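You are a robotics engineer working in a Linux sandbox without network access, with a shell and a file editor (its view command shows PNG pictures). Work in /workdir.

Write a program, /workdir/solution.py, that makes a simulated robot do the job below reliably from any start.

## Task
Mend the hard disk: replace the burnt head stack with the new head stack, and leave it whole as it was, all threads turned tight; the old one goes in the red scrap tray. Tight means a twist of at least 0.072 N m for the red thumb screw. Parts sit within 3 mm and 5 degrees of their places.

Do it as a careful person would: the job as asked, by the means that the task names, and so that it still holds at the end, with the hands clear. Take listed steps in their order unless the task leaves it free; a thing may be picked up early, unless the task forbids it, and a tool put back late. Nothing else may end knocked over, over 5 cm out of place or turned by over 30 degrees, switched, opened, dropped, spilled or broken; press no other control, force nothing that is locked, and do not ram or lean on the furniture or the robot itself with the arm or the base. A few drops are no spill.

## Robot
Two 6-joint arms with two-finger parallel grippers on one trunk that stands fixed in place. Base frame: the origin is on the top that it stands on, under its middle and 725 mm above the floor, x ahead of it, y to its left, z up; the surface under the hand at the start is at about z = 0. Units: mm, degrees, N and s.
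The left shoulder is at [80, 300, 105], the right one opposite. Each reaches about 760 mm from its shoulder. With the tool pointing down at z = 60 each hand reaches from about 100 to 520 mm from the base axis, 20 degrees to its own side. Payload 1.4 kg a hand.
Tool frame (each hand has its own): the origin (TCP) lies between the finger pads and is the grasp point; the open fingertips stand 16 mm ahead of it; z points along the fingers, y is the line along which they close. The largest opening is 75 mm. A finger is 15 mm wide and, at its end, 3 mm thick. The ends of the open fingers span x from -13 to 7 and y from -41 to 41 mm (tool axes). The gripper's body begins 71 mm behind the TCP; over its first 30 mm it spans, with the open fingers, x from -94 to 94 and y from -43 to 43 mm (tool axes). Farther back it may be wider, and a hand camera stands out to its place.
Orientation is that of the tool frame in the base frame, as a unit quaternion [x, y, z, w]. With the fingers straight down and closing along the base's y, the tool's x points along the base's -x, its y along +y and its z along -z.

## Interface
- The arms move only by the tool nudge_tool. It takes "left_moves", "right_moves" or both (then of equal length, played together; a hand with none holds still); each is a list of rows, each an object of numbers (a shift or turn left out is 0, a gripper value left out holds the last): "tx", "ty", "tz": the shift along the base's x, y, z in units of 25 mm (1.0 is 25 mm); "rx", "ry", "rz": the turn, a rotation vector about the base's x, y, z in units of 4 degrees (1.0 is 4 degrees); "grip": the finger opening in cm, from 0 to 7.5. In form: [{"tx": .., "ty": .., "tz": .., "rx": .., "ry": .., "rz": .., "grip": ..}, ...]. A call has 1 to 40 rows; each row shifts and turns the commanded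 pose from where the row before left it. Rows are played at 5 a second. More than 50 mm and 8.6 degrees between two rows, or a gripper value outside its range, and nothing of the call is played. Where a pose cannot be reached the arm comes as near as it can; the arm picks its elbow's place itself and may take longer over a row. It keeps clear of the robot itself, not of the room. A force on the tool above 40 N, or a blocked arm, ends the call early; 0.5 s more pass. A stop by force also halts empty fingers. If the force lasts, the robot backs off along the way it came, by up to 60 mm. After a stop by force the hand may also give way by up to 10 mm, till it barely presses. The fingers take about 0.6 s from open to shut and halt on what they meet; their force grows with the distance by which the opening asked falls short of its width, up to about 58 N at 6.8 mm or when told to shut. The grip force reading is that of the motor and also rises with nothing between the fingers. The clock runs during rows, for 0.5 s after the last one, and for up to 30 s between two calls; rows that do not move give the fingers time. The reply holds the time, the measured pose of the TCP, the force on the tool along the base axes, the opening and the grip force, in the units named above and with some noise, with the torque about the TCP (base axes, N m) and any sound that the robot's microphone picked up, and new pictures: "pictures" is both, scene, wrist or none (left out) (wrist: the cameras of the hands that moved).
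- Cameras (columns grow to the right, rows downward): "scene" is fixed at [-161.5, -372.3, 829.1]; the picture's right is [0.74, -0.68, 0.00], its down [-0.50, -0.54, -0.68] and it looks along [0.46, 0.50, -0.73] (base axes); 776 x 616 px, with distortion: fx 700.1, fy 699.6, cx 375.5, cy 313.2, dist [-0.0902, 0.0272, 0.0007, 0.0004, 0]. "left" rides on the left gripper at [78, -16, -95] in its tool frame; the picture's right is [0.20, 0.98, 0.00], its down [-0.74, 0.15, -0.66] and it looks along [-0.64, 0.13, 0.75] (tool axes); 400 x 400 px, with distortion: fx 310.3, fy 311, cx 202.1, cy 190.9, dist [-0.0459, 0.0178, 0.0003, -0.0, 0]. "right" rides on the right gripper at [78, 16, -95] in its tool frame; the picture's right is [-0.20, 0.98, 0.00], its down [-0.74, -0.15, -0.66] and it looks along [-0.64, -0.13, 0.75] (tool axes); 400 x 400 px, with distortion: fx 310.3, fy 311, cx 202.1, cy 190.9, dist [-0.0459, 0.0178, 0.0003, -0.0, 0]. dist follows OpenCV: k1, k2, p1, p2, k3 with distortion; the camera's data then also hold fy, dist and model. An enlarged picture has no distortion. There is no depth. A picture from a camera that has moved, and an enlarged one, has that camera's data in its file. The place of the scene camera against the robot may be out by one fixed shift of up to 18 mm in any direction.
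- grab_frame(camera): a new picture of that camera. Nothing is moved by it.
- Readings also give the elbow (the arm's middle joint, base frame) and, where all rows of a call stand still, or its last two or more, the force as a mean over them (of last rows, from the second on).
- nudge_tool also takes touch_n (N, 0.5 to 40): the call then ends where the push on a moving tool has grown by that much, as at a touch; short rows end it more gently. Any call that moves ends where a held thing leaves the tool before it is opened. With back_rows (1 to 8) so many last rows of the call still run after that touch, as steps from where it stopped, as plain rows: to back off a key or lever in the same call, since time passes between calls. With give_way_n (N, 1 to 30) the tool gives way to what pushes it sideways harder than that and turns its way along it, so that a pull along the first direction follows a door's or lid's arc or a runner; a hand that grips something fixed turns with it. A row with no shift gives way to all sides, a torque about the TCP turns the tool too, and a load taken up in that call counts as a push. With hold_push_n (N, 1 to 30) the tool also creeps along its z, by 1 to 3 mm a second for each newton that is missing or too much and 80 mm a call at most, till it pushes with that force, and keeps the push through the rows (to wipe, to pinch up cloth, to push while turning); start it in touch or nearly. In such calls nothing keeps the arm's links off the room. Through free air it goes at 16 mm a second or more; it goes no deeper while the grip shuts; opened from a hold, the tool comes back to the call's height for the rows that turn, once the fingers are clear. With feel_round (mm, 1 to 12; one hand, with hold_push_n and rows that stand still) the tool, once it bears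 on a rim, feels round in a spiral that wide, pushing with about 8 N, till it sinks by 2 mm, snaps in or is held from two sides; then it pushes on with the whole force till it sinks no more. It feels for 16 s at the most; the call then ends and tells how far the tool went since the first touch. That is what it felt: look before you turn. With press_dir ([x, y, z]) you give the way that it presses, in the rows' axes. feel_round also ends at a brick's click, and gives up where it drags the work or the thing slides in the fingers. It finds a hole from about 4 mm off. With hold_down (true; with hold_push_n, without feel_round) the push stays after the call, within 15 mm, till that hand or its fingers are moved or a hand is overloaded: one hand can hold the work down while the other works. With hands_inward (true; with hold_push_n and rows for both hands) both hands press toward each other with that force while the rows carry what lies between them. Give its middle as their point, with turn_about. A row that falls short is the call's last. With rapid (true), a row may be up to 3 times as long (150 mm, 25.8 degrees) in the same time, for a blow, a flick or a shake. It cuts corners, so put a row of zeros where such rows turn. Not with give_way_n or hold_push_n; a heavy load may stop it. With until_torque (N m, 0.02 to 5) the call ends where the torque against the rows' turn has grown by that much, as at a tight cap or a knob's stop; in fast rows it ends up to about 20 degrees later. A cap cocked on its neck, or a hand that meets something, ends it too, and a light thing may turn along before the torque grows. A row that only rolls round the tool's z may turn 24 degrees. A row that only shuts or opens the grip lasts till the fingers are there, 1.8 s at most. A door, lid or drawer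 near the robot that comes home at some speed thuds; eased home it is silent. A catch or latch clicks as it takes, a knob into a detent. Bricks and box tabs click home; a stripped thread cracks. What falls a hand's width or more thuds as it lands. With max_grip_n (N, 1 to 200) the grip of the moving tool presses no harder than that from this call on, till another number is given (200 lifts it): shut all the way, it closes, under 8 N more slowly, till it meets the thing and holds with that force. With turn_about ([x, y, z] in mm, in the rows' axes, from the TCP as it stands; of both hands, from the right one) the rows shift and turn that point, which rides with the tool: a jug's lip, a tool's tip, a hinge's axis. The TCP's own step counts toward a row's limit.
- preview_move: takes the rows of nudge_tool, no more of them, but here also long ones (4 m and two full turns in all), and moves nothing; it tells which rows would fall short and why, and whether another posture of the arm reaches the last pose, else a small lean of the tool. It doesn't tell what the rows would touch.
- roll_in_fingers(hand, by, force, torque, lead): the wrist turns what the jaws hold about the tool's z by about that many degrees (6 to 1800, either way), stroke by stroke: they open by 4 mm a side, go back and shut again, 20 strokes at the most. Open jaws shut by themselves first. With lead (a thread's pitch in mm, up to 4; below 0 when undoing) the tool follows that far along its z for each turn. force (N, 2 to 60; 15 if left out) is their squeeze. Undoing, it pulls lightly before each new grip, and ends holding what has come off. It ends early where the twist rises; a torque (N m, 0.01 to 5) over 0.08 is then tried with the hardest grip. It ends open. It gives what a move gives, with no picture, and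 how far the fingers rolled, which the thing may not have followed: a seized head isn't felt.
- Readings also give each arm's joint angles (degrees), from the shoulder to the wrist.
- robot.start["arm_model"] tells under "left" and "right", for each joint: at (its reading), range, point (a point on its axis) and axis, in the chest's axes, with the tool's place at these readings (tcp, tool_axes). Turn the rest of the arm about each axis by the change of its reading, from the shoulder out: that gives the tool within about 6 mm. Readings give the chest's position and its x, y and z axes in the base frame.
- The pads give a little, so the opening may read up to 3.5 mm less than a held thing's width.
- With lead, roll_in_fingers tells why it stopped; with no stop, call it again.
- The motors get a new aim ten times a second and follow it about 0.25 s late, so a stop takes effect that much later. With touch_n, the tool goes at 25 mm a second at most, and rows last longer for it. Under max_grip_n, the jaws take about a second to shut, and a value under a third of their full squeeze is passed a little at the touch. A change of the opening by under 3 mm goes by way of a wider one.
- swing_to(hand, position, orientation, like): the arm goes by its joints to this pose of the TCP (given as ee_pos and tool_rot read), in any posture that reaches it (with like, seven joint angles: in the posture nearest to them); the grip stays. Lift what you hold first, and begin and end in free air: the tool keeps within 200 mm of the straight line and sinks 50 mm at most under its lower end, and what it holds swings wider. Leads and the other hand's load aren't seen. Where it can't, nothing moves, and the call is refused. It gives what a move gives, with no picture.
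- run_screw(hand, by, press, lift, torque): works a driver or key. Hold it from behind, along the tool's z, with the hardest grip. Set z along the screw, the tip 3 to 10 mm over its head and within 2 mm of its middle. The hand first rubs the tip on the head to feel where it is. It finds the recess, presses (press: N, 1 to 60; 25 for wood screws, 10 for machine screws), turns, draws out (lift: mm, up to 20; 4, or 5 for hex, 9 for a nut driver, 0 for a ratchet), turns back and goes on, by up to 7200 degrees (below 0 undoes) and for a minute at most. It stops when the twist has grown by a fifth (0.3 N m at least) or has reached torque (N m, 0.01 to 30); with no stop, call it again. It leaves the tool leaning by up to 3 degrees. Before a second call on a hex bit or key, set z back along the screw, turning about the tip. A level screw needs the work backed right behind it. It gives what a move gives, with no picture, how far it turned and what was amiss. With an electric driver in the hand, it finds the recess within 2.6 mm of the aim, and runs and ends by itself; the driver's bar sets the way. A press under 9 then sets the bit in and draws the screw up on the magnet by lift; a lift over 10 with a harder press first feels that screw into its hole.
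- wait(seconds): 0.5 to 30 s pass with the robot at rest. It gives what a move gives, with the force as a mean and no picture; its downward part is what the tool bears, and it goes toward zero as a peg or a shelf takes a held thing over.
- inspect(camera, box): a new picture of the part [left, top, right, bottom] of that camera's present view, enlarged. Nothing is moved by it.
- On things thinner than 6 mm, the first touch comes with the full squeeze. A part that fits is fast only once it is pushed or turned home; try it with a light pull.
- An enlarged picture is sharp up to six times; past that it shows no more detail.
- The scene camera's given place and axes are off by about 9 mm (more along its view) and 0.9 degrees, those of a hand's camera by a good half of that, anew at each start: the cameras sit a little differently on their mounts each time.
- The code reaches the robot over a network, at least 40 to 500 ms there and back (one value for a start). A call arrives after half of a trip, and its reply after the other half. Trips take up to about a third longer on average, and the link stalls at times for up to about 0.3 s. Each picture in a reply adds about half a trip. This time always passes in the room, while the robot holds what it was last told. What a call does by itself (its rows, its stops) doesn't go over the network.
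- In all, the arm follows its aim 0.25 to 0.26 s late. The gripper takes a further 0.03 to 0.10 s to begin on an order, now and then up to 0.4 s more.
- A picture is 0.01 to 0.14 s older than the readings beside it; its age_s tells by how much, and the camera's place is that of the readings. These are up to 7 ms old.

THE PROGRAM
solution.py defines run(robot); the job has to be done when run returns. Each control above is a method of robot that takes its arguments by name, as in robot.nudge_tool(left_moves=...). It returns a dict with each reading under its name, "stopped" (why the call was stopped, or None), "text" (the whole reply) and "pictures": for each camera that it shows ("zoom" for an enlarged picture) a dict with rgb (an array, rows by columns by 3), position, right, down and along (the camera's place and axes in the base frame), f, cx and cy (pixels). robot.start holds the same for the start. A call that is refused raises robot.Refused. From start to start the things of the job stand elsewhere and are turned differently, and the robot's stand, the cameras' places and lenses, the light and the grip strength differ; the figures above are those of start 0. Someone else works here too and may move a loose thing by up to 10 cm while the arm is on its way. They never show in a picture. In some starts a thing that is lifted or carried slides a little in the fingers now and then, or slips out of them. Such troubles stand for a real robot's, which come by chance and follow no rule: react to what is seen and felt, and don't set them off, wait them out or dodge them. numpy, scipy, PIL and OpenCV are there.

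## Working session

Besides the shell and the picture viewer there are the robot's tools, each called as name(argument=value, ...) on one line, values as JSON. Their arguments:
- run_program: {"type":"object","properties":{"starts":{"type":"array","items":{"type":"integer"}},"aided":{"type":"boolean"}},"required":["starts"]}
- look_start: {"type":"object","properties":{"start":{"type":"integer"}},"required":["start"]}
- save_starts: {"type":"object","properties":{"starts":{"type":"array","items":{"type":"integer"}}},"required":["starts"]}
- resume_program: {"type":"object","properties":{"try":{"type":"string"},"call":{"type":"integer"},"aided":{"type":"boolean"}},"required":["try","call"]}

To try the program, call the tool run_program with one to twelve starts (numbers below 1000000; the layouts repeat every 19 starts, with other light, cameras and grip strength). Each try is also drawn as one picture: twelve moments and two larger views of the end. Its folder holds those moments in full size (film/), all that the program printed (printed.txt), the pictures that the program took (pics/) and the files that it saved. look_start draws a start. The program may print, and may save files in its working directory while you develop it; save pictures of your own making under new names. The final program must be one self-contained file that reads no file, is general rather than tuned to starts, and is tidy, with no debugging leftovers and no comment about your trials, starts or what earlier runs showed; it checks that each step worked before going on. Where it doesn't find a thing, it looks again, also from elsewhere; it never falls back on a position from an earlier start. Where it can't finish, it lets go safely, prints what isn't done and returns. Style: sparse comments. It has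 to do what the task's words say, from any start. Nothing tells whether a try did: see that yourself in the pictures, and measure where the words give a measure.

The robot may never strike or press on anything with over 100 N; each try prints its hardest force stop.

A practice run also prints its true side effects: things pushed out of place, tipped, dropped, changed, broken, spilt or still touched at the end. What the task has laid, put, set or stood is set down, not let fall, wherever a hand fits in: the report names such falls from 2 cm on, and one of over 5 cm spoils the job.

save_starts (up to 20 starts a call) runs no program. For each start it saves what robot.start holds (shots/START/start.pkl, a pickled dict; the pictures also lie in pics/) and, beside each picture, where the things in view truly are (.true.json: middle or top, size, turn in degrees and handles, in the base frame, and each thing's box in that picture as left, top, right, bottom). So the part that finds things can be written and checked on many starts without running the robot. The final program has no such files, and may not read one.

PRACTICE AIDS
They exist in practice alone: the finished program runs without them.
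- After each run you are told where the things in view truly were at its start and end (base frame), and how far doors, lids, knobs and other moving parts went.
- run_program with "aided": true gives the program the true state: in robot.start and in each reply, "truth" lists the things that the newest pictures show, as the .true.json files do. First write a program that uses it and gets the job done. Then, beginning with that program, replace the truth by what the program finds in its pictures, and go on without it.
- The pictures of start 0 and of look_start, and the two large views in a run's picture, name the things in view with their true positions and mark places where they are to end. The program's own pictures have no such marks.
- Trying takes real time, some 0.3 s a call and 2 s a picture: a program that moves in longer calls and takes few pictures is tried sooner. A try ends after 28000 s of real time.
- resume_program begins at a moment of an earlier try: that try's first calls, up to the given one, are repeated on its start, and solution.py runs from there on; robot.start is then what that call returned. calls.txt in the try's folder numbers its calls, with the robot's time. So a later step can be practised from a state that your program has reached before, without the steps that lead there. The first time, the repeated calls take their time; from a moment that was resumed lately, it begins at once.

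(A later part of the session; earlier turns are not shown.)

```bash
cd /workdir && cat build.sh && wc src/*.py && cat src/d_arm.py src/e_hand.py
```

```text
#!/bin/bash
# usage: build.sh [exp/x.py ...]   (dev build);  build.sh final
cd /workdir
if [ "$1" = final ]; then cat src/[a-z]_*.py | grep -v '# dev$' > solution.py; else cat src/[a-z]_*.py dev.py "$@" > solution.py; fi
python3 -m py_compile solution.py
  113   312  2388 src/a_geom.py
  282  1887 14229 src/b_vision.py
  127   834  6191 src/c_models.py
  344  2033 16219 src/d_arm.py
  339  1971 16139 src/e_hand.py
  556  3132 28088 src/f_job.py
 1761 10169 83254 total
# ---------------------------------------------------------------- arms

JOINTS = [0, 1, 3, 4, 5, 6]
SHOULDER, ROLL, FINE = 1, 5, [1, 3, 4, 5]
FRICTION = np.array([0.55, 1.3, 0.95, 0.75, 0.85, 0.8])  # degrees by which a joint trails its aim
LAG = np.array([0, 0, 0, 0.45, 0.45, 0.45])  # rows by which the wrist trails the big joints
PACE = np.array([5, 4, 6, 8, 8, 16])  # degrees a row
TRAVEL = 84.0
STIFFNESS = np.radians([80, 80, 80, 10, 10, 10]) * 1000  # N mm per degree


class Failure(Exception):
    pass


def require(condition, trouble):
    if not condition:
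        raise Failure(trouble)


def eased(rows):
    """Shares of a way, one a row, with a gentle start and end."""
    count = int(rows) + 1
    return np.r_[[0.4][:count - 1], np.arange(1, count), count - 0.3, count] / count


class Kinematics:
    """The arm's chain, with a Kalman filter on how the true tool pose differs from the readings."""

    OFFSET, SAG, SLACK, BASE, TIP, LOCAL = (slice(6 * i, 6 * i + 6) for i in range(6))
    LOCAL_COV = spread(0.5, 0.5, 0.5, 0.15, 0.15, 0.15)

    def __init__(self, model, chest):
        self.q0 = np.array(model["at"])[JOINTS]
        self.points = apply(chest, np.array(model["point"])[JOINTS])
        self.axes = unit(np.array(model["axis"])[JOINTS]) @ chest[:3, :3].T
        self.low, self.high = np.array(model["range"])[JOINTS].T
        self.home = chest @ pose(model["tcp"], Rotation.from_matrix(np.array(model["tool_axes"]).T).as_matrix())
        self.x = np.r_[np.zeros(6), 0, 0.2, 0, 0.8, 0.6, 0, -0.12, -0.04, 0, -0.05, -0.05, -0.05, np.zeros(18)]
        self.cov = spread(1, 1, 1, 2, 2, 3, 0, 0.3, 0.4, 1, 1, 0, *[0.04] * 6,
                          10, 10, 4, 1, 1, 1.5, 1, 1, 1, 0.4, 0.4, 0.4, *np.sqrt(np.diag(self.LOCAL_COV)))
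        self.slack = np.zeros(6)

    def chain(self, q):
        T, points, axes = np.eye(4), [], []
        for p, a, turn in zip(self.points, self.axes, q - self.q0):
            points.append(T[:3, :3] @ p + T[:3, 3])
            axes.append(T[:3, :3] @ a)
            R = rotm(a * turn)
            T = T @ pose(p - R @ p, R)
        return T @ self.home, np.array(points), np.array(axes)

    def read(self, q):
        """The pose as the robot reads it, and its change for a degree of each joint."""
        T, points, axes = self.chain(q)
        return T, np.vstack([np.radians(np.cross(axes, T[:3, 3] - points)).T, axes.T])

    def errors(self, q):
        T, J = self.read(q)
        load = -(np.degrees(J[2]) + np.cross(J[3:].T, T[:3, :3] @ [-40, 0, -110])[:, 2]) / 100
        return self.x[self.OFFSET] + self.x[self.SAG] * load + self.x[self.SLACK] * self.slack, load

    def true(self, q):
        T, J = self.read(q + self.errors(q)[0])
        return twist_pose(self.x[self.BASE]) @ T @ twist_pose(self.x[self.TIP] + self.x[self.LOCAL]), J

    def solve(self, goal, q, chain=None):
        for _ in range(30):
            T, J = (chain or self.true)(q)
            miss = np.r_[goal[:3, 3] - T[:3, 3], rotv(goal @ inv(T))]
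            step = np.linalg.lstsq(J, miss, rcond=1e-4)[0]
            q = q + step * min(1, 25 / (abs(step).max() + 1e-9))
            if abs(miss).max() < 0.1:
                return q
        return None

    def allows(self, q, margin=2.0):
        return q is not None and (q > self.low + margin).all() and (q < self.high - margin).all()

    def travel(self, dq):
        self.slack = np.clip(self.slack + np.sign(dq) * (abs(dq) - 0.03).clip(0) / 0.12, -1, 1)
        keep = np.exp(-norm(dq) / 40)
        self.x[self.LOCAL] *= keep
        self.cov[self.LOCAL] *= keep
        self.cov[:, self.LOCAL] *= keep
        self.cov[self.LOCAL, self.LOCAL] += (1 - keep ** 2) * self.LOCAL_COV

    def sensitivity(self, q):
        """The tool's twist, in its own frame, for each of the filter's numbers."""
        T, J = self.true(q)
        J = np.vstack([T[:3, :3].T @ J[:3], T[:3, :3].T @ J[3:]])
        return np.hstack([J, J * self.errors(q)[1], J * self.slack, adjoint(inv(T)), np.eye(6), np.eye(6)])

    def learn(self, q, seen, place, noise):
        """A thing known to be at `place` was seen at `seen` in the tool's frame."""
        before = self.x.copy()
        self.cov[self.LOCAL, self.LOCAL] += 0.1 * self.LOCAL_COV
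        for _ in range(3):
            H = adjoint(inv(seen)) @ self.sensitivity(q)
            miss = pose_twist(inv(self.true(q)[0] @ seen) @ place)
            gain = self.cov @ H.T @ np.linalg.inv(H @ self.cov @ H.T + noise)
            self.x = before + gain @ (miss + H @ (self.x - before))
        self.cov = self.cov - gain @ H @ self.cov
        self.cov = (self.cov + self.cov.T) / 2


class Arm:
    """Steers one arm by its joints, aiming past each joint's friction."""

    def __init__(self, robot, side):
        start = robot.start
        self.robot, self.side = robot, side
        self.kin = Kinematics(start["arm_model"][side], pose(start["chest position"], np.array(start["chest axes"]).T))
        self.q = self.aim = self.rest = self.kin.q0
        self.lead, self.played, self.sounds = np.array([-FRICTION, FRICTION]), 0, ""
        self.take(start)
        self.foot = self.kin.points[0]
        self.outward = np.eye(6)[0] * np.sign(self.foot[1] * self.kin.axes[0, 2])

    @property
    def tool(self):
        return self.kin.true(self.q)[0]

    def take(self, reply, via=()):
        self.reply, self.opening = reply, reply[self.side + "_opening"]
        self.sounds += "".join(line for line in reply.get("text", "").splitlines() if line.startswith("heard"))
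        q = np.array(reply[self.side + "_joint angles"])[JOINTS]
        T, J = self.kin.read(q)
        J = J[:3]
        q += J.T @ np.linalg.solve(J @ J.T + 9 * np.eye(3), reply[self.side + "_ee_pos"] - T[:3, 3])
        for step in np.diff([self.q, *via, q], axis=0):
            self.kin.travel(step)
        self.q = q

    def play(self, aims, via=(), **options):
        """Each aim is a set of joint angles, or a number for the fingers' opening. Tells whether all were played."""
        rows, aim, last = [], self.aim, self.kin.read(self.aim)[0]
        for item in aims:
            if np.ndim(item) == 0:
                rows.append({"grip": float(item) / 10})
                continue
            aim, T = item, self.kin.read(item)[0]
            step = np.r_[(T[:3, 3] - last[:3, 3]) / 25, rotv(T @ inv(last)) / 4]
            length = max(norm(step[:3]) / 1.95, norm(step[3:]) / 2.1)
            if length > 1:
                options["rapid"] = True
            parts = int(length / 3) + 1
            rows += [dict(zip(("tx", "ty", "tz", "rx", "ry", "rz"), (step / parts).round(6).tolist()))] * parts
            last = T
        try:
            self.take(self.robot.nudge_tool(**{self.side + "_moves": rows}, **options), via)
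        except self.robot.Refused as refusal:
            raise Failure(f"a move was refused: {refusal}")
        self.aim, self.played = aim, self.played + len(rows) + 5
        stop = self.reply["stopped"] or ("the arm fell short" if "out of reach" in self.reply["text"] else None)
        if stop:
            self.aim = self.q
            self.restate_aim()
            require("torque grew" in stop, stop)
        return not stop

    def restate_aim(self, after=0):
        """Rows are relative, so their small errors add up. This gives the robot the aim as a whole pose."""
        if self.played > after:
            T, self.played = self.kin.read(self.aim)[0], 0
            with contextlib.suppress(self.robot.Refused):
                self.take(self.robot.swing_to(hand=self.side, position=T[:3, 3].tolist(), like=np.insert(self.aim, 2, 0).tolist(),
                                              orientation=Rotation.from_matrix(T[:3, :3]).as_quat().tolist()))

    def leads(self, q):
        lead = self.lead.copy()
        lead[:, SHOULDER] *= norm((self.kin.read(q)[0][:3, 3] - self.foot)[:2]) / 320
        return lead

    def leading(self, path):
        """Aims that pull the joints along a path, and the pull that is left at its end."""
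        aims, lean = [], self.aim - self.q
        for step, to in zip(np.diff([self.q, *path], axis=0), path):
            lean = np.where(abs(step) > 0.02, np.where(step > 0, *self.leads(to)[::-1]), lean)
            aims.append(to + lean + LAG * step)
        return aims, lean

    def follow(self, path, adapt=0.25):
        """Runs through joint angles, one set a row, and leaves each joint at rest within its friction."""
        self.restate_aim(100)
        start, end = self.q, path[-1]
        aims, lean = self.leading(path)
        aims += [end + lean] * 2 + [end + self.leads(end).mean(0)]
        for i in range(0, len(aims), 36):
            self.play(aims[i:i + 36], path[:-2][i:i + 34])
        moved = np.flatnonzero(abs(end - [start, *path][-3:][0]) > 0.02)
        way = (lean[moved] > 0).astype(int)
        self.lead[way, moved] += adapt * (end - self.q)[moved].clip(-0.4, 0.4)
        self.lead = np.sign(self.lead) * abs(self.lead).clip(0.2 * FRICTION, 2.2 * FRICTION)

    def trace(self, poses):
        path = [self.q]
        for T in poses:
            path.append(self.kin.solve(T, path[-1]))
            if not self.kin.allows(path[-1], 0):
                raise Failure("a pose is out of reach")
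        return path[1:]

    def line(self, goal, speed=12.0):
        start = self.tool
        shift, spin = goal[:3, 3] - start[:3, 3], rotv(goal @ inv(start))
        shares = eased(max(norm(shift) / speed, norm(spin) / 12))
        return self.trace([pose(start[:3, 3] + s * shift, rotm(s * spin) @ start[:3, :3]) for s in shares])

    def move(self, goal, speed=12.0, adapt=0.25):
        self.follow(self.line(goal, speed), adapt)

    def near_trunk(self, q, posts=TRUNK):
        T, joints, _ = self.kin.chain(q)
        forearm = np.linspace(joints[2], joints[3], 10)
        points = np.vstack([apply(T, HAND_POINTS), forearm - 25 * unit(forearm * [1, 1, 0])])[:, None]
        return ((norm(points[..., :2] - posts[:, :2], axis=2) < posts[:, 2]) & (points[..., 2] < posts[:, 3])).any()

    def posture(self, goal, margin=3.0):
        """The joint angles for a pose, or None."""
        turn = np.sign(self.kin.axes[[0, ROLL], 2])
        out = bearing(goal[:3, 3] - self.foot)
        roll = wrap(bearing(-goal[:3, 0]) - out)
        if abs(roll) > 140 or norm(apply(goal, [-44, 0, -240])[:2] - self.foot[:2]) > 540:
            return None
        q = self.kin.solve(goal, np.array([turn[0] * out, 20, 95, 65, 90, turn[1] * roll]))
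        return q if self.kin.allows(q, margin) and not self.near_trunk(q) else None

    def reaches(self, goal, above=25, margin=7):
        return all(self.posture(shifted(goal, UP * z), margin) is not None for z in (above, 0))

    def cleared(self, q, height):
        """Those joint angles, raised to that height, unfolded from the arm's foot and swung off the trunk."""
        for _ in range(90):
            T, J = self.kin.true(q)
            if T[2, 3] < height - 0.05:
                q = q + np.eye(6)[SHOULDER] * (height - T[2, 3]) / J[2, SHOULDER]
            elif self.near_trunk(q, TRUNK[2:]):
                q = q + [0, 0.3, -1, 0.7, 0, 0]
            elif self.near_trunk(q, TRUNK[:2]):
                q = q + self.outward
            else:
                break
        return q

    def travel(self, goal, height=TRAVEL):
        """Up, over by the joints no lower than that height, and down. The goal is a pose or joint angles."""
        end = goal if goal.ndim == 1 else self.posture(goal)
        if end is None:
            raise Failure("a pose is out of reach")
        stops, path = [self.q, self.cleared(self.q, height), self.cleared(end, height), end], []
        for i, (a, b) in enumerate(zip(stops, stops[1:])):
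            if i == 1 or abs(b - a).max() > 0.02:
                leg = [a + s * (b - a) for s in eased((abs(b - a) / PACE).max())]
                path += [self.cleared(q, height) for q in leg] if i == 1 else leg
        self.follow(path)

    def go(self, goal, height=TRAVEL):
        """Straight if it is near, else over the top."""
        way = pose_twist(inv(self.tool) @ goal)
        if norm((goal - self.tool)[:2, 3]) < 20 and norm(way[3:]) < 25:
            self.move(goal, 8)
        else:
            self.travel(goal, height)

    def rise(self, by, speed=4.0):
        self.move(shifted(self.tool, UP * by), speed, 0)

    def choose_rest(self, eye, rank):
        """Of the postures that are out of the way, takes one that hides little of the table from that eye."""
        def hiding(q):
            T, joints, _ = self.kin.chain(q)
            arm = np.vstack([*np.linspace(joints[:-1], joints[1:], 8), apply(T, HAND_POINTS)])
            return (norm(np.cross(rays[:, None], arm - eye), axis=2).min(1) < 45).sum()

        rays = unit([[270, 70, 0] + r * heading(a) - eye for r in range(30, 240, 40) for a in range(0, 360, 15)])
        self.rest = sorted((self.kin.q0 + angle * self.outward for angle in (45, 70, 20, 100)), key=hiding)[rank % 4]
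        log("rest", self.side, [int(hiding(self.kin.q0 + a * self.outward)) for a in (0, 20, 45, 70, 100)])  # dev

    def park(self):
        if abs(self.rest - self.q).max() > 5:
            self.travel(self.rest, 100)

    def hover(self, goal, by):
        """Goes that far above the goal, to where the shoulder alone leads down to it."""
        self.move(self.kin.true(self.cleared(self.trace([goal])[0], goal[2, 3] + by))[0], 6)

    def fine_step(self, goal, point):
        """The turn of shoulder and wrist alone that takes a point of the tool and its heading to the goal."""
        T, J = self.kin.true(self.q)
        lever = T[:3, :3] @ point
        J = np.vstack([J[:3] + np.radians(np.cross(J[3:].T, lever)).T, J[5]])
        step = np.zeros(6)
        step[FINE] = np.linalg.solve(J[:, FINE], [*(apply(goal, point) - apply(T, point)), rotv(goal @ inv(T))[2]])
        return step, J

    def settle(self, goal, point, within, turn=2.0, height=None):
        """Trims the wrist till the shoulder alone would bring the point home; with `height`, does that too."""
        for _ in range(7):
            step, J = self.fine_step(goal, point)
            off = abs(step) * norm(J[:3], axis=0) > [0, height or np.inf, 0, within, within, np.inf]
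            off[ROLL] = abs(step[ROLL]) > turn
            if not off[ROLL]:
                step[FINE[:3]] += np.linalg.solve(J[:3, FINE[:3]], J[:3, ROLL] * step[ROLL])
                off[3:5] = abs(step[3:5]) * norm(J[:3, 3:5], axis=0) > within
< truncated lines 319-382 >
... it is built in, `moving` more with which it can be moved, best first."""

    enough = 0.66  # the share of its outline by which a search knows it

    def __init__(self, name, shape, fitting=(), moving=(), gap=0, force=0, height=TRAVEL, spare=(0, 0, 0)):
        self.name, self.shape = name, shape
        self.fitting, self.moving = list(fitting), [*fitting, *moving]
        self.gap, self.force, self.height, self.spare = gap, force, height, spare
        self.T = self.host = self.mark = self.showing = None
        self.rests, self.undone = [np.eye(4)], 0.0

    @property
    def middle(self):
        return apply(self.T, self.shape.middle)

    def copy(self, T=None):
        twin = copy.copy(self)
        twin.T = self.T if T is None else T
        return twin

    def distance(self, points):
        return self.shape.distance(apply(inv(self.T), points)).min()

    def width(self, grip):
        """How wide it is between the fingertips of a grasp."""
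        points = np.stack(np.meshgrid(np.linspace(-5, 5, 5), np.arange(-25, 25, 0.25), (6, 10, 14)), -1).reshape(-1, 3)
        return 2 * abs(points[self.shape.distance(apply(grip, points)) < 0.3, 1]).max()

    def hints(self, pic, camera, centre, half):
        return [hint for rest in self.rests for hint in sweep(pic, camera, self.mark or self.shape, centre, half, rest)]

    def guesses(self, hint, eye):
        return [hint]


class Fallen(Thing):
    """A screw on its side. A search also finds it on its head, and on top of other things."""

    enough, others = 0.58, ()

    def hints(self, pic, camera, centre, half):
        heads = [apply(other.T, UP * HEAD) - camera[:3, 3] for other in self.others if other.host]
        return [(score, T) for score, T in red_blobs(pic, camera, centre, half)
                if all(norm(np.cross(head, unit((T - camera)[:3, 3]))) > 9 for head in heads)]

    def guesses(self, hint, eye):
        ray = hint[:3, 3] - eye
        rests = [flat_pose(0, 0, 0, yaw) for yaw in range(0, 360, 24)] + [UPENDED @ inv(LYING)]
        return [pose(eye + ray * (z - eye[2]) / ray[2] - 7 * UP) @ rest for z in (12, 37) for rest in rests]


def best_fit(pics, shape, T, doubts, enough=0.85, best=None):
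    """Fits with ever more doubt about the guess till most of the outline is found."""
    for doubt in doubts:
        if best is None or best.quality < enough:
            fit = Fit(pics, shape, T, doubt, tries=2500)
            fit = Fit(pics, shape, fit.T, doubt, coarse=False)
            if best is None or fit.quality > best.quality + 0.04:
                best = fit
    note_fit(best, pics, T)  # dev
    return best


class Eye:
    def __init__(self, robot, name):
        self.robot, self.name = robot, name
        self.wide = Picture(robot.start["pictures"][name])

    def picture(self, box=None):
        box = [0, 0, *self.wide.size] if box is None else box
        pic = Picture(self.robot.inspect(camera=self.name, box=[int(b) for b in box])["pictures"]["zoom"])
        note_pic(self, pic)  # dev
        return pic

    def zoom(self, point, radius):
        P, size = apply(inv(self.camera), point), self.wide.size
        half = size * np.clip(radius * self.wide.f / max(P[2], 1) / size.min(), 1 / 12, 1 / 2)
        uv = self.wide.project(P).clip(half, size - half)
        return self.picture([*(uv - half), *(uv + half)])

    def close_up(self, thing):
        return self.zoom(thing.middle, thing.shape.radius + 14)

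    def measure(self, thing, doubts=(KNOWN, ROUGH), least=0.55, points=0, guesses=None):
        """Updates the thing's pose if it is seen near where it was thought to be, and tells how well, else 0."""
        pic = self.close_up(thing)
        fit = max((best_fit([pic], thing.showing or thing.shape, inv(self.camera) @ T, doubts) for T in guesses or [thing.T]),
                  key=lambda fit: fit.quality)
        log("  measure", self.name, thing.name, fit.quality, fit.count, pose_twist(inv(thing.T) @ self.camera @ fit.T))  # dev
        if fit.quality < least or fit.count < points:
            return 0
        thing.T = self.camera @ fit.T
        return fit.quality

    def spot(self, thing, views, doubts=(ROUGH, ASKEW, TUMBLED)):
        """Seeks the thing in views, each a picture with the middle and half width of a square on the table."""
        found = [hint for pic, centre, half in views for hint in thing.hints(pic, self.camera, centre, half)]
        found.sort(key=lambda f: -f[0])
        log("  spot", thing.name, [(round(float(s), 2), T[:2, 3].round().tolist()) for s, T in found[:5]])  # dev
        best = 0
        for score, T in found[:5]:
            likely = thing.copy(T)
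            if best < 0.8 and score > max(0.3, found[0][0] - 0.2):
                quality = self.measure(likely, doubts, thing.enough, 70, thing.guesses(T, self.camera[:3, 3]))
                best, thing.T = max((best, thing.T), (quality, likely.T), key=lambda f: f[0])
        return best


class Overhead(Eye):
    def __init__(self, robot):
        super().__init__(robot, "scene")
        self.camera = self.wide.given

    def survey(self):
        centres = [np.array([x, y, 0.0]) for x in (160, 390) for y in (-160, 70, 300)]
        return [(self.zoom(centre, 215), centre, 120) for centre in centres]

    def bare_mat(self):
        """Gives a function that tells how far the mat is bare round points."""
        cell, corner = 3, np.array([0, -330, 0])
        grid = corner + cell * np.stack(np.meshgrid(range(200), range(260), 0, indexing="ij"), -1)[:, :, 0]
        maps, shown = plan_view(self.picture(), self.camera, grid, 1.5)
        green = maps[GREEN - 1]
        bare = shown & (green > 0.45 * np.percentile(green[shown], 75))
        room = cell * cv2.distanceTransform(np.pad(bare, 1).astype(np.uint8), cv2.DIST_L2, 5)
        return lambda X: room[tuple(np.moveaxis(((X - corner)[..., :2] / cell + 1.5).astype(int).clip(0, bare.shape), -1, 0))]


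class Hand(Arm, Eye):
    def __init__(self, robot, side):
        Arm.__init__(self, robot, side)
        Eye.__init__(self, robot, side)
        self.mount = inv(self.kin.home) @ self.wide.given
        self.held, self.hold = None, None
        self.mounted = self.aligned = False

    @property
    def camera(self):
        return self.tool @ self.mount

    @property
    def load(self):
        return self.tool @ self.hold

    def picture(self, box=None):
        pic = super().picture(box)
        pic.blockers = [hull_planes(apply(inv(self.mount), hull), 1.2) for hull in hand_hulls(self.opening)]
        return pic

    def past_load(self, pic):
        """Marks what the held thing hides in the picture."""
        if self.held:
            pic.blockers += [hull_planes(apply(inv(self.mount) @ self.hold, c), 0.8) for c in self.held.shape.corners]
        return pic

    def close_up(self, thing):
        return self.past_load(super().close_up(thing))

    def find_mount(self):
        """Finds from the fingers' outline how the camera sits on the hand."""
        if self.mounted:
            return
        pics = [Eye.picture(self), Eye.picture(self, np.tile(self.wide.size, 2) * [0.175, 0.075, 0.825, 0.725])]
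        fit = Fit(pics, fingers(self.opening, -LIGHT), inv(self.mount), spread(4, 4, 4, 0.2, 0.2, 0.2))
        fit = Fit(pics, fingers(self.opening, ANY), fit.T, spread(2, 2, 2, 0.2, 0.2, 0.2), coarse=False)
        log("mount", self.side, pose_twist(inv(self.mount) @ inv(fit.T)), fit.quality)  # dev
        if fit.quality > 0.8:
            self.mount, self.mounted = inv(fit.T), True

    def sight(self, landmark):
        """Corrects the arm's model by a look at a thing whose place is known."""
        H = adjoint(inv(landmark.T) @ self.tool) @ self.kin.sensitivity(self.q)
        doubt = H @ self.kin.cov @ H.T + spread(1, 1, 1, 0.3, 0.3, 0.3)
        pic = self.past_load(self.picture())
        fit = best_fit([pic], landmark.shape, inv(self.camera) @ landmark.T, (doubt, 2 * doubt, 5 * doubt), 0.65)
        log("  sight", self.side, fit.quality, fit.count, pose_twist(inv(landmark.T) @ self.camera @ fit.T))  # dev
        if fit.quality > 0.5:
            noise = np.linalg.inv(fit.info + 1e-3 * np.eye(6)) + spread(0.15, 0.15, 0.1, 0.04, 0.04, 0.06)
            self.kin.learn(self.q, self.mount @ fit.T, landmark.T, noise)
        return fit.quality > 0.5

    def facing(self, point, roll=0.0):
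        """An upright frame at a point, in which a grasp of yaw 0 takes about that roll of the wrist."""
        return pose(point, rotz(bearing(point - self.foot) + roll))

    def view_of(self, point, rolls=(0, 50, -50, 90, -90), height=80.0):
        """A pose over the point from which the camera sees it, or None."""
        poses = (self.facing([*point[:2], 0], roll) @ grasp(height, lean=lean, x=x) for lean, x in VIEWS for roll in rolls)
        return next((T for T in poses if self.posture(T, 6) is not None), None)

    def close_in(self, thing, grip, look, gap=None):
        """Lowers the open fingers round the thing and shuts them. `look` renews what is known of its place."""
        def over(height):
            return thing.T @ pose(UP * height) @ grip

        self.grip(thing.width(grip) + (gap or thing.gap))
        self.go(shifted(over(5), UP * 23))
        require(look(), f"the {thing.name} is not seen where it was")
        self.hover(over(5), 6)
        require(look(), f"the {thing.name} is not seen where it was")
        self.settle(over(5), PAD, 0.45, 1.5)
        self.dip((self.tool - over(0))[2, 3], PAD)
        before = thing.T
        look()
        moved = pose_twist(inv(before) @ thing.T)
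        require(norm(moved[:3]) < 4 and norm(moved[3:]) < 8, f"the {thing.name} moved")
        self.settle(over(0), PAD, 1, 2.5, 0.9)
        self.close_on(thing, thing.width(grip))

    def close_on(self, thing, width):
        self.grip(0, thing.force)
        log(" close", thing.name, width, self.opening, self.reply[self.side + "_grasp_force"], apply(inv(thing.T) @ self.tool, PAD))  # dev
        require(-4 < self.opening - width < 1.5, f"the fingers did not close on the {thing.name}")
        self.held, self.hold = thing, inv(self.tool) @ thing.T

    def check_hold(self):
        """Sees how the held thing now lies in the fingers."""
        thing = self.held
        pic = self.zoom(apply(self.load, thing.shape.middle), thing.shape.radius + 10)
        H, T = adjoint(inv(self.hold) @ pose(PAD)), inv(self.mount) @ self.hold
        doubts = [H @ slide @ H.T for slide in SLIDES]
        fit = best_fit([pic], thing.shape, T, doubts, 0.75, Fit([pic], thing.shape, T, doubts[0], coarse=False))
        log("  hold", thing.name, fit.quality, fit.count, pose_twist(inv(self.hold) @ self.mount @ fit.T), self.opening)  # dev
        require(fit.quality > 0.4 and self.opening > EMPTY, f"the {thing.name} is not seen in the fingers")
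        self.hold = self.mount @ fit.T
        thing.T = self.load

    def carry(self, place):
        self.go(place @ inv(self.hold), self.held.height)
        self.check_hold()

    def let_go(self):
        thing = self.held
        thing.T, self.held = self.load, None
        self.grip(self.opening + 5)
        self.rise(20)
        self.grip(max(self.opening + 6, 34))

    def set_down(self, place):
        """Stands the held thing on a level surface and sees that it stays."""
        thing = self.held
        self.carry(shifted(place, UP * 26))
        self.hover(place @ inv(self.hold), 5)
        self.sink(15, PAD)
        log("  down", self.load[:3, 3] - place[:3, 3])  # dev
        self.let_go()
        require(self.measure(thing, (KNOWN, ROUGH, ASKEW, TUMBLED), 0.4), f"the {thing.name} is not where it was set down")

    def insert(self, seat, entry, look, play, turn=5.0):
        """Lowers the held thing to `seat()`. It meets its guide `entry` mm above that, and may be off by `play` there."""
        def over(height, aside=(0, 0, 0)):
            return seat() @ pose(UP * height + aside) @ inv(self.hold)

        def height():
            return (inv(seat()) @ self.load)[2, 3]

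        self.carry(shifted(seat(), UP * (entry + 14)))
        require(look(), f"the place for the {self.held.name} is not seen")
        for aside in play * np.array(PROBES):
            self.hover(over(entry, aside), 3.5)
            self.check_hold()
            for _ in range(3):
                look()
                if height() < entry + 1.2:
                    self.dip(-2.5, PAD)
                before = self.load
                self.settle(over(entry, aside), self.hold[:3, 3], play / 4, turn)
                if norm((self.load - before)[:2, 3]) < 1.5:
                    break
            entered = self.sink(height() - entry + 2.7, self.hold[:3, 3])
            log(" peck", aside, pose_twist(inv(seat()) @ self.load), height() - entry)  # dev
            if entered:
                self.move(over(-2, aside), 2.5, 0)
                self.sink(height() - 1.5, self.hold[:3, 3])
                self.check_hold()
                log(" home", pose_twist(inv(seat()) @ self.load))  # dev
                if height() < 2 and tilt_of(self.load) < 6:
                    return
            self.rise(entry + 3 - height(), 3)
        raise Failure(f"the {self.held.name} does not go into its place")

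    def ring(self, head, rolls, pace=21):
        """The joints' way round an upright screw from one roll to another; `head` is the grasp at roll 0."""
        turns = rolls[0] + eased(abs(rolls[1] - rolls[0]) / pace) * (rolls[1] - rolls[0])
        return self.trace([rolled(head, turn) for turn in turns])

    def roll_from(self, head):
        return wrap(bearing(self.tool[:3, 1]) - bearing(head[:3, 1]))

    def stroke(self, head, rolls, bias, **options):
        """Grips, turns from one roll to the other, opens and comes back. Tells whether the turn went through."""
        self.restate_aim(100)
        out = self.ring(shifted(head, -UP), rolls)
        aims, lean = self.leading(out)
        free = self.play([0, *aims, out[-1] + lean], out[:-2], **options)
        back = self.ring(shifted(head, bias), (self.roll_from(head), rolls[0]))
        aims, lean = self.leading(back)
        self.play([ROUND_HEAD, *aims, back[-1] + lean], back[:-2])
        return free

    def twist(self, head, roll, force):
        """Turns on slowly with that grip and then without. Gives the torque, from how far the wrist trails its aim."""
        lags = []
        self.restate_aim()
        for k in range(6):
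            if k in (0, 4):
                self.grip(ROUND_HEAD if k else 0, force)
            path = self.ring(head, (roll - 14 * k, roll - 14 * k - 14), pace=6)
            aims, lean = self.leading(path)
            self.play(aims + [path[-1] + lean], path)
            lags.append(abs(self.aim - self.q)[ROLL])
        log(" twist", force, np.array(lags))  # dev
        return (np.mean(sorted(lags[:4])[2:]) - np.mean(lags[4:])) * STIFFNESS[ROLL] / 1000
```

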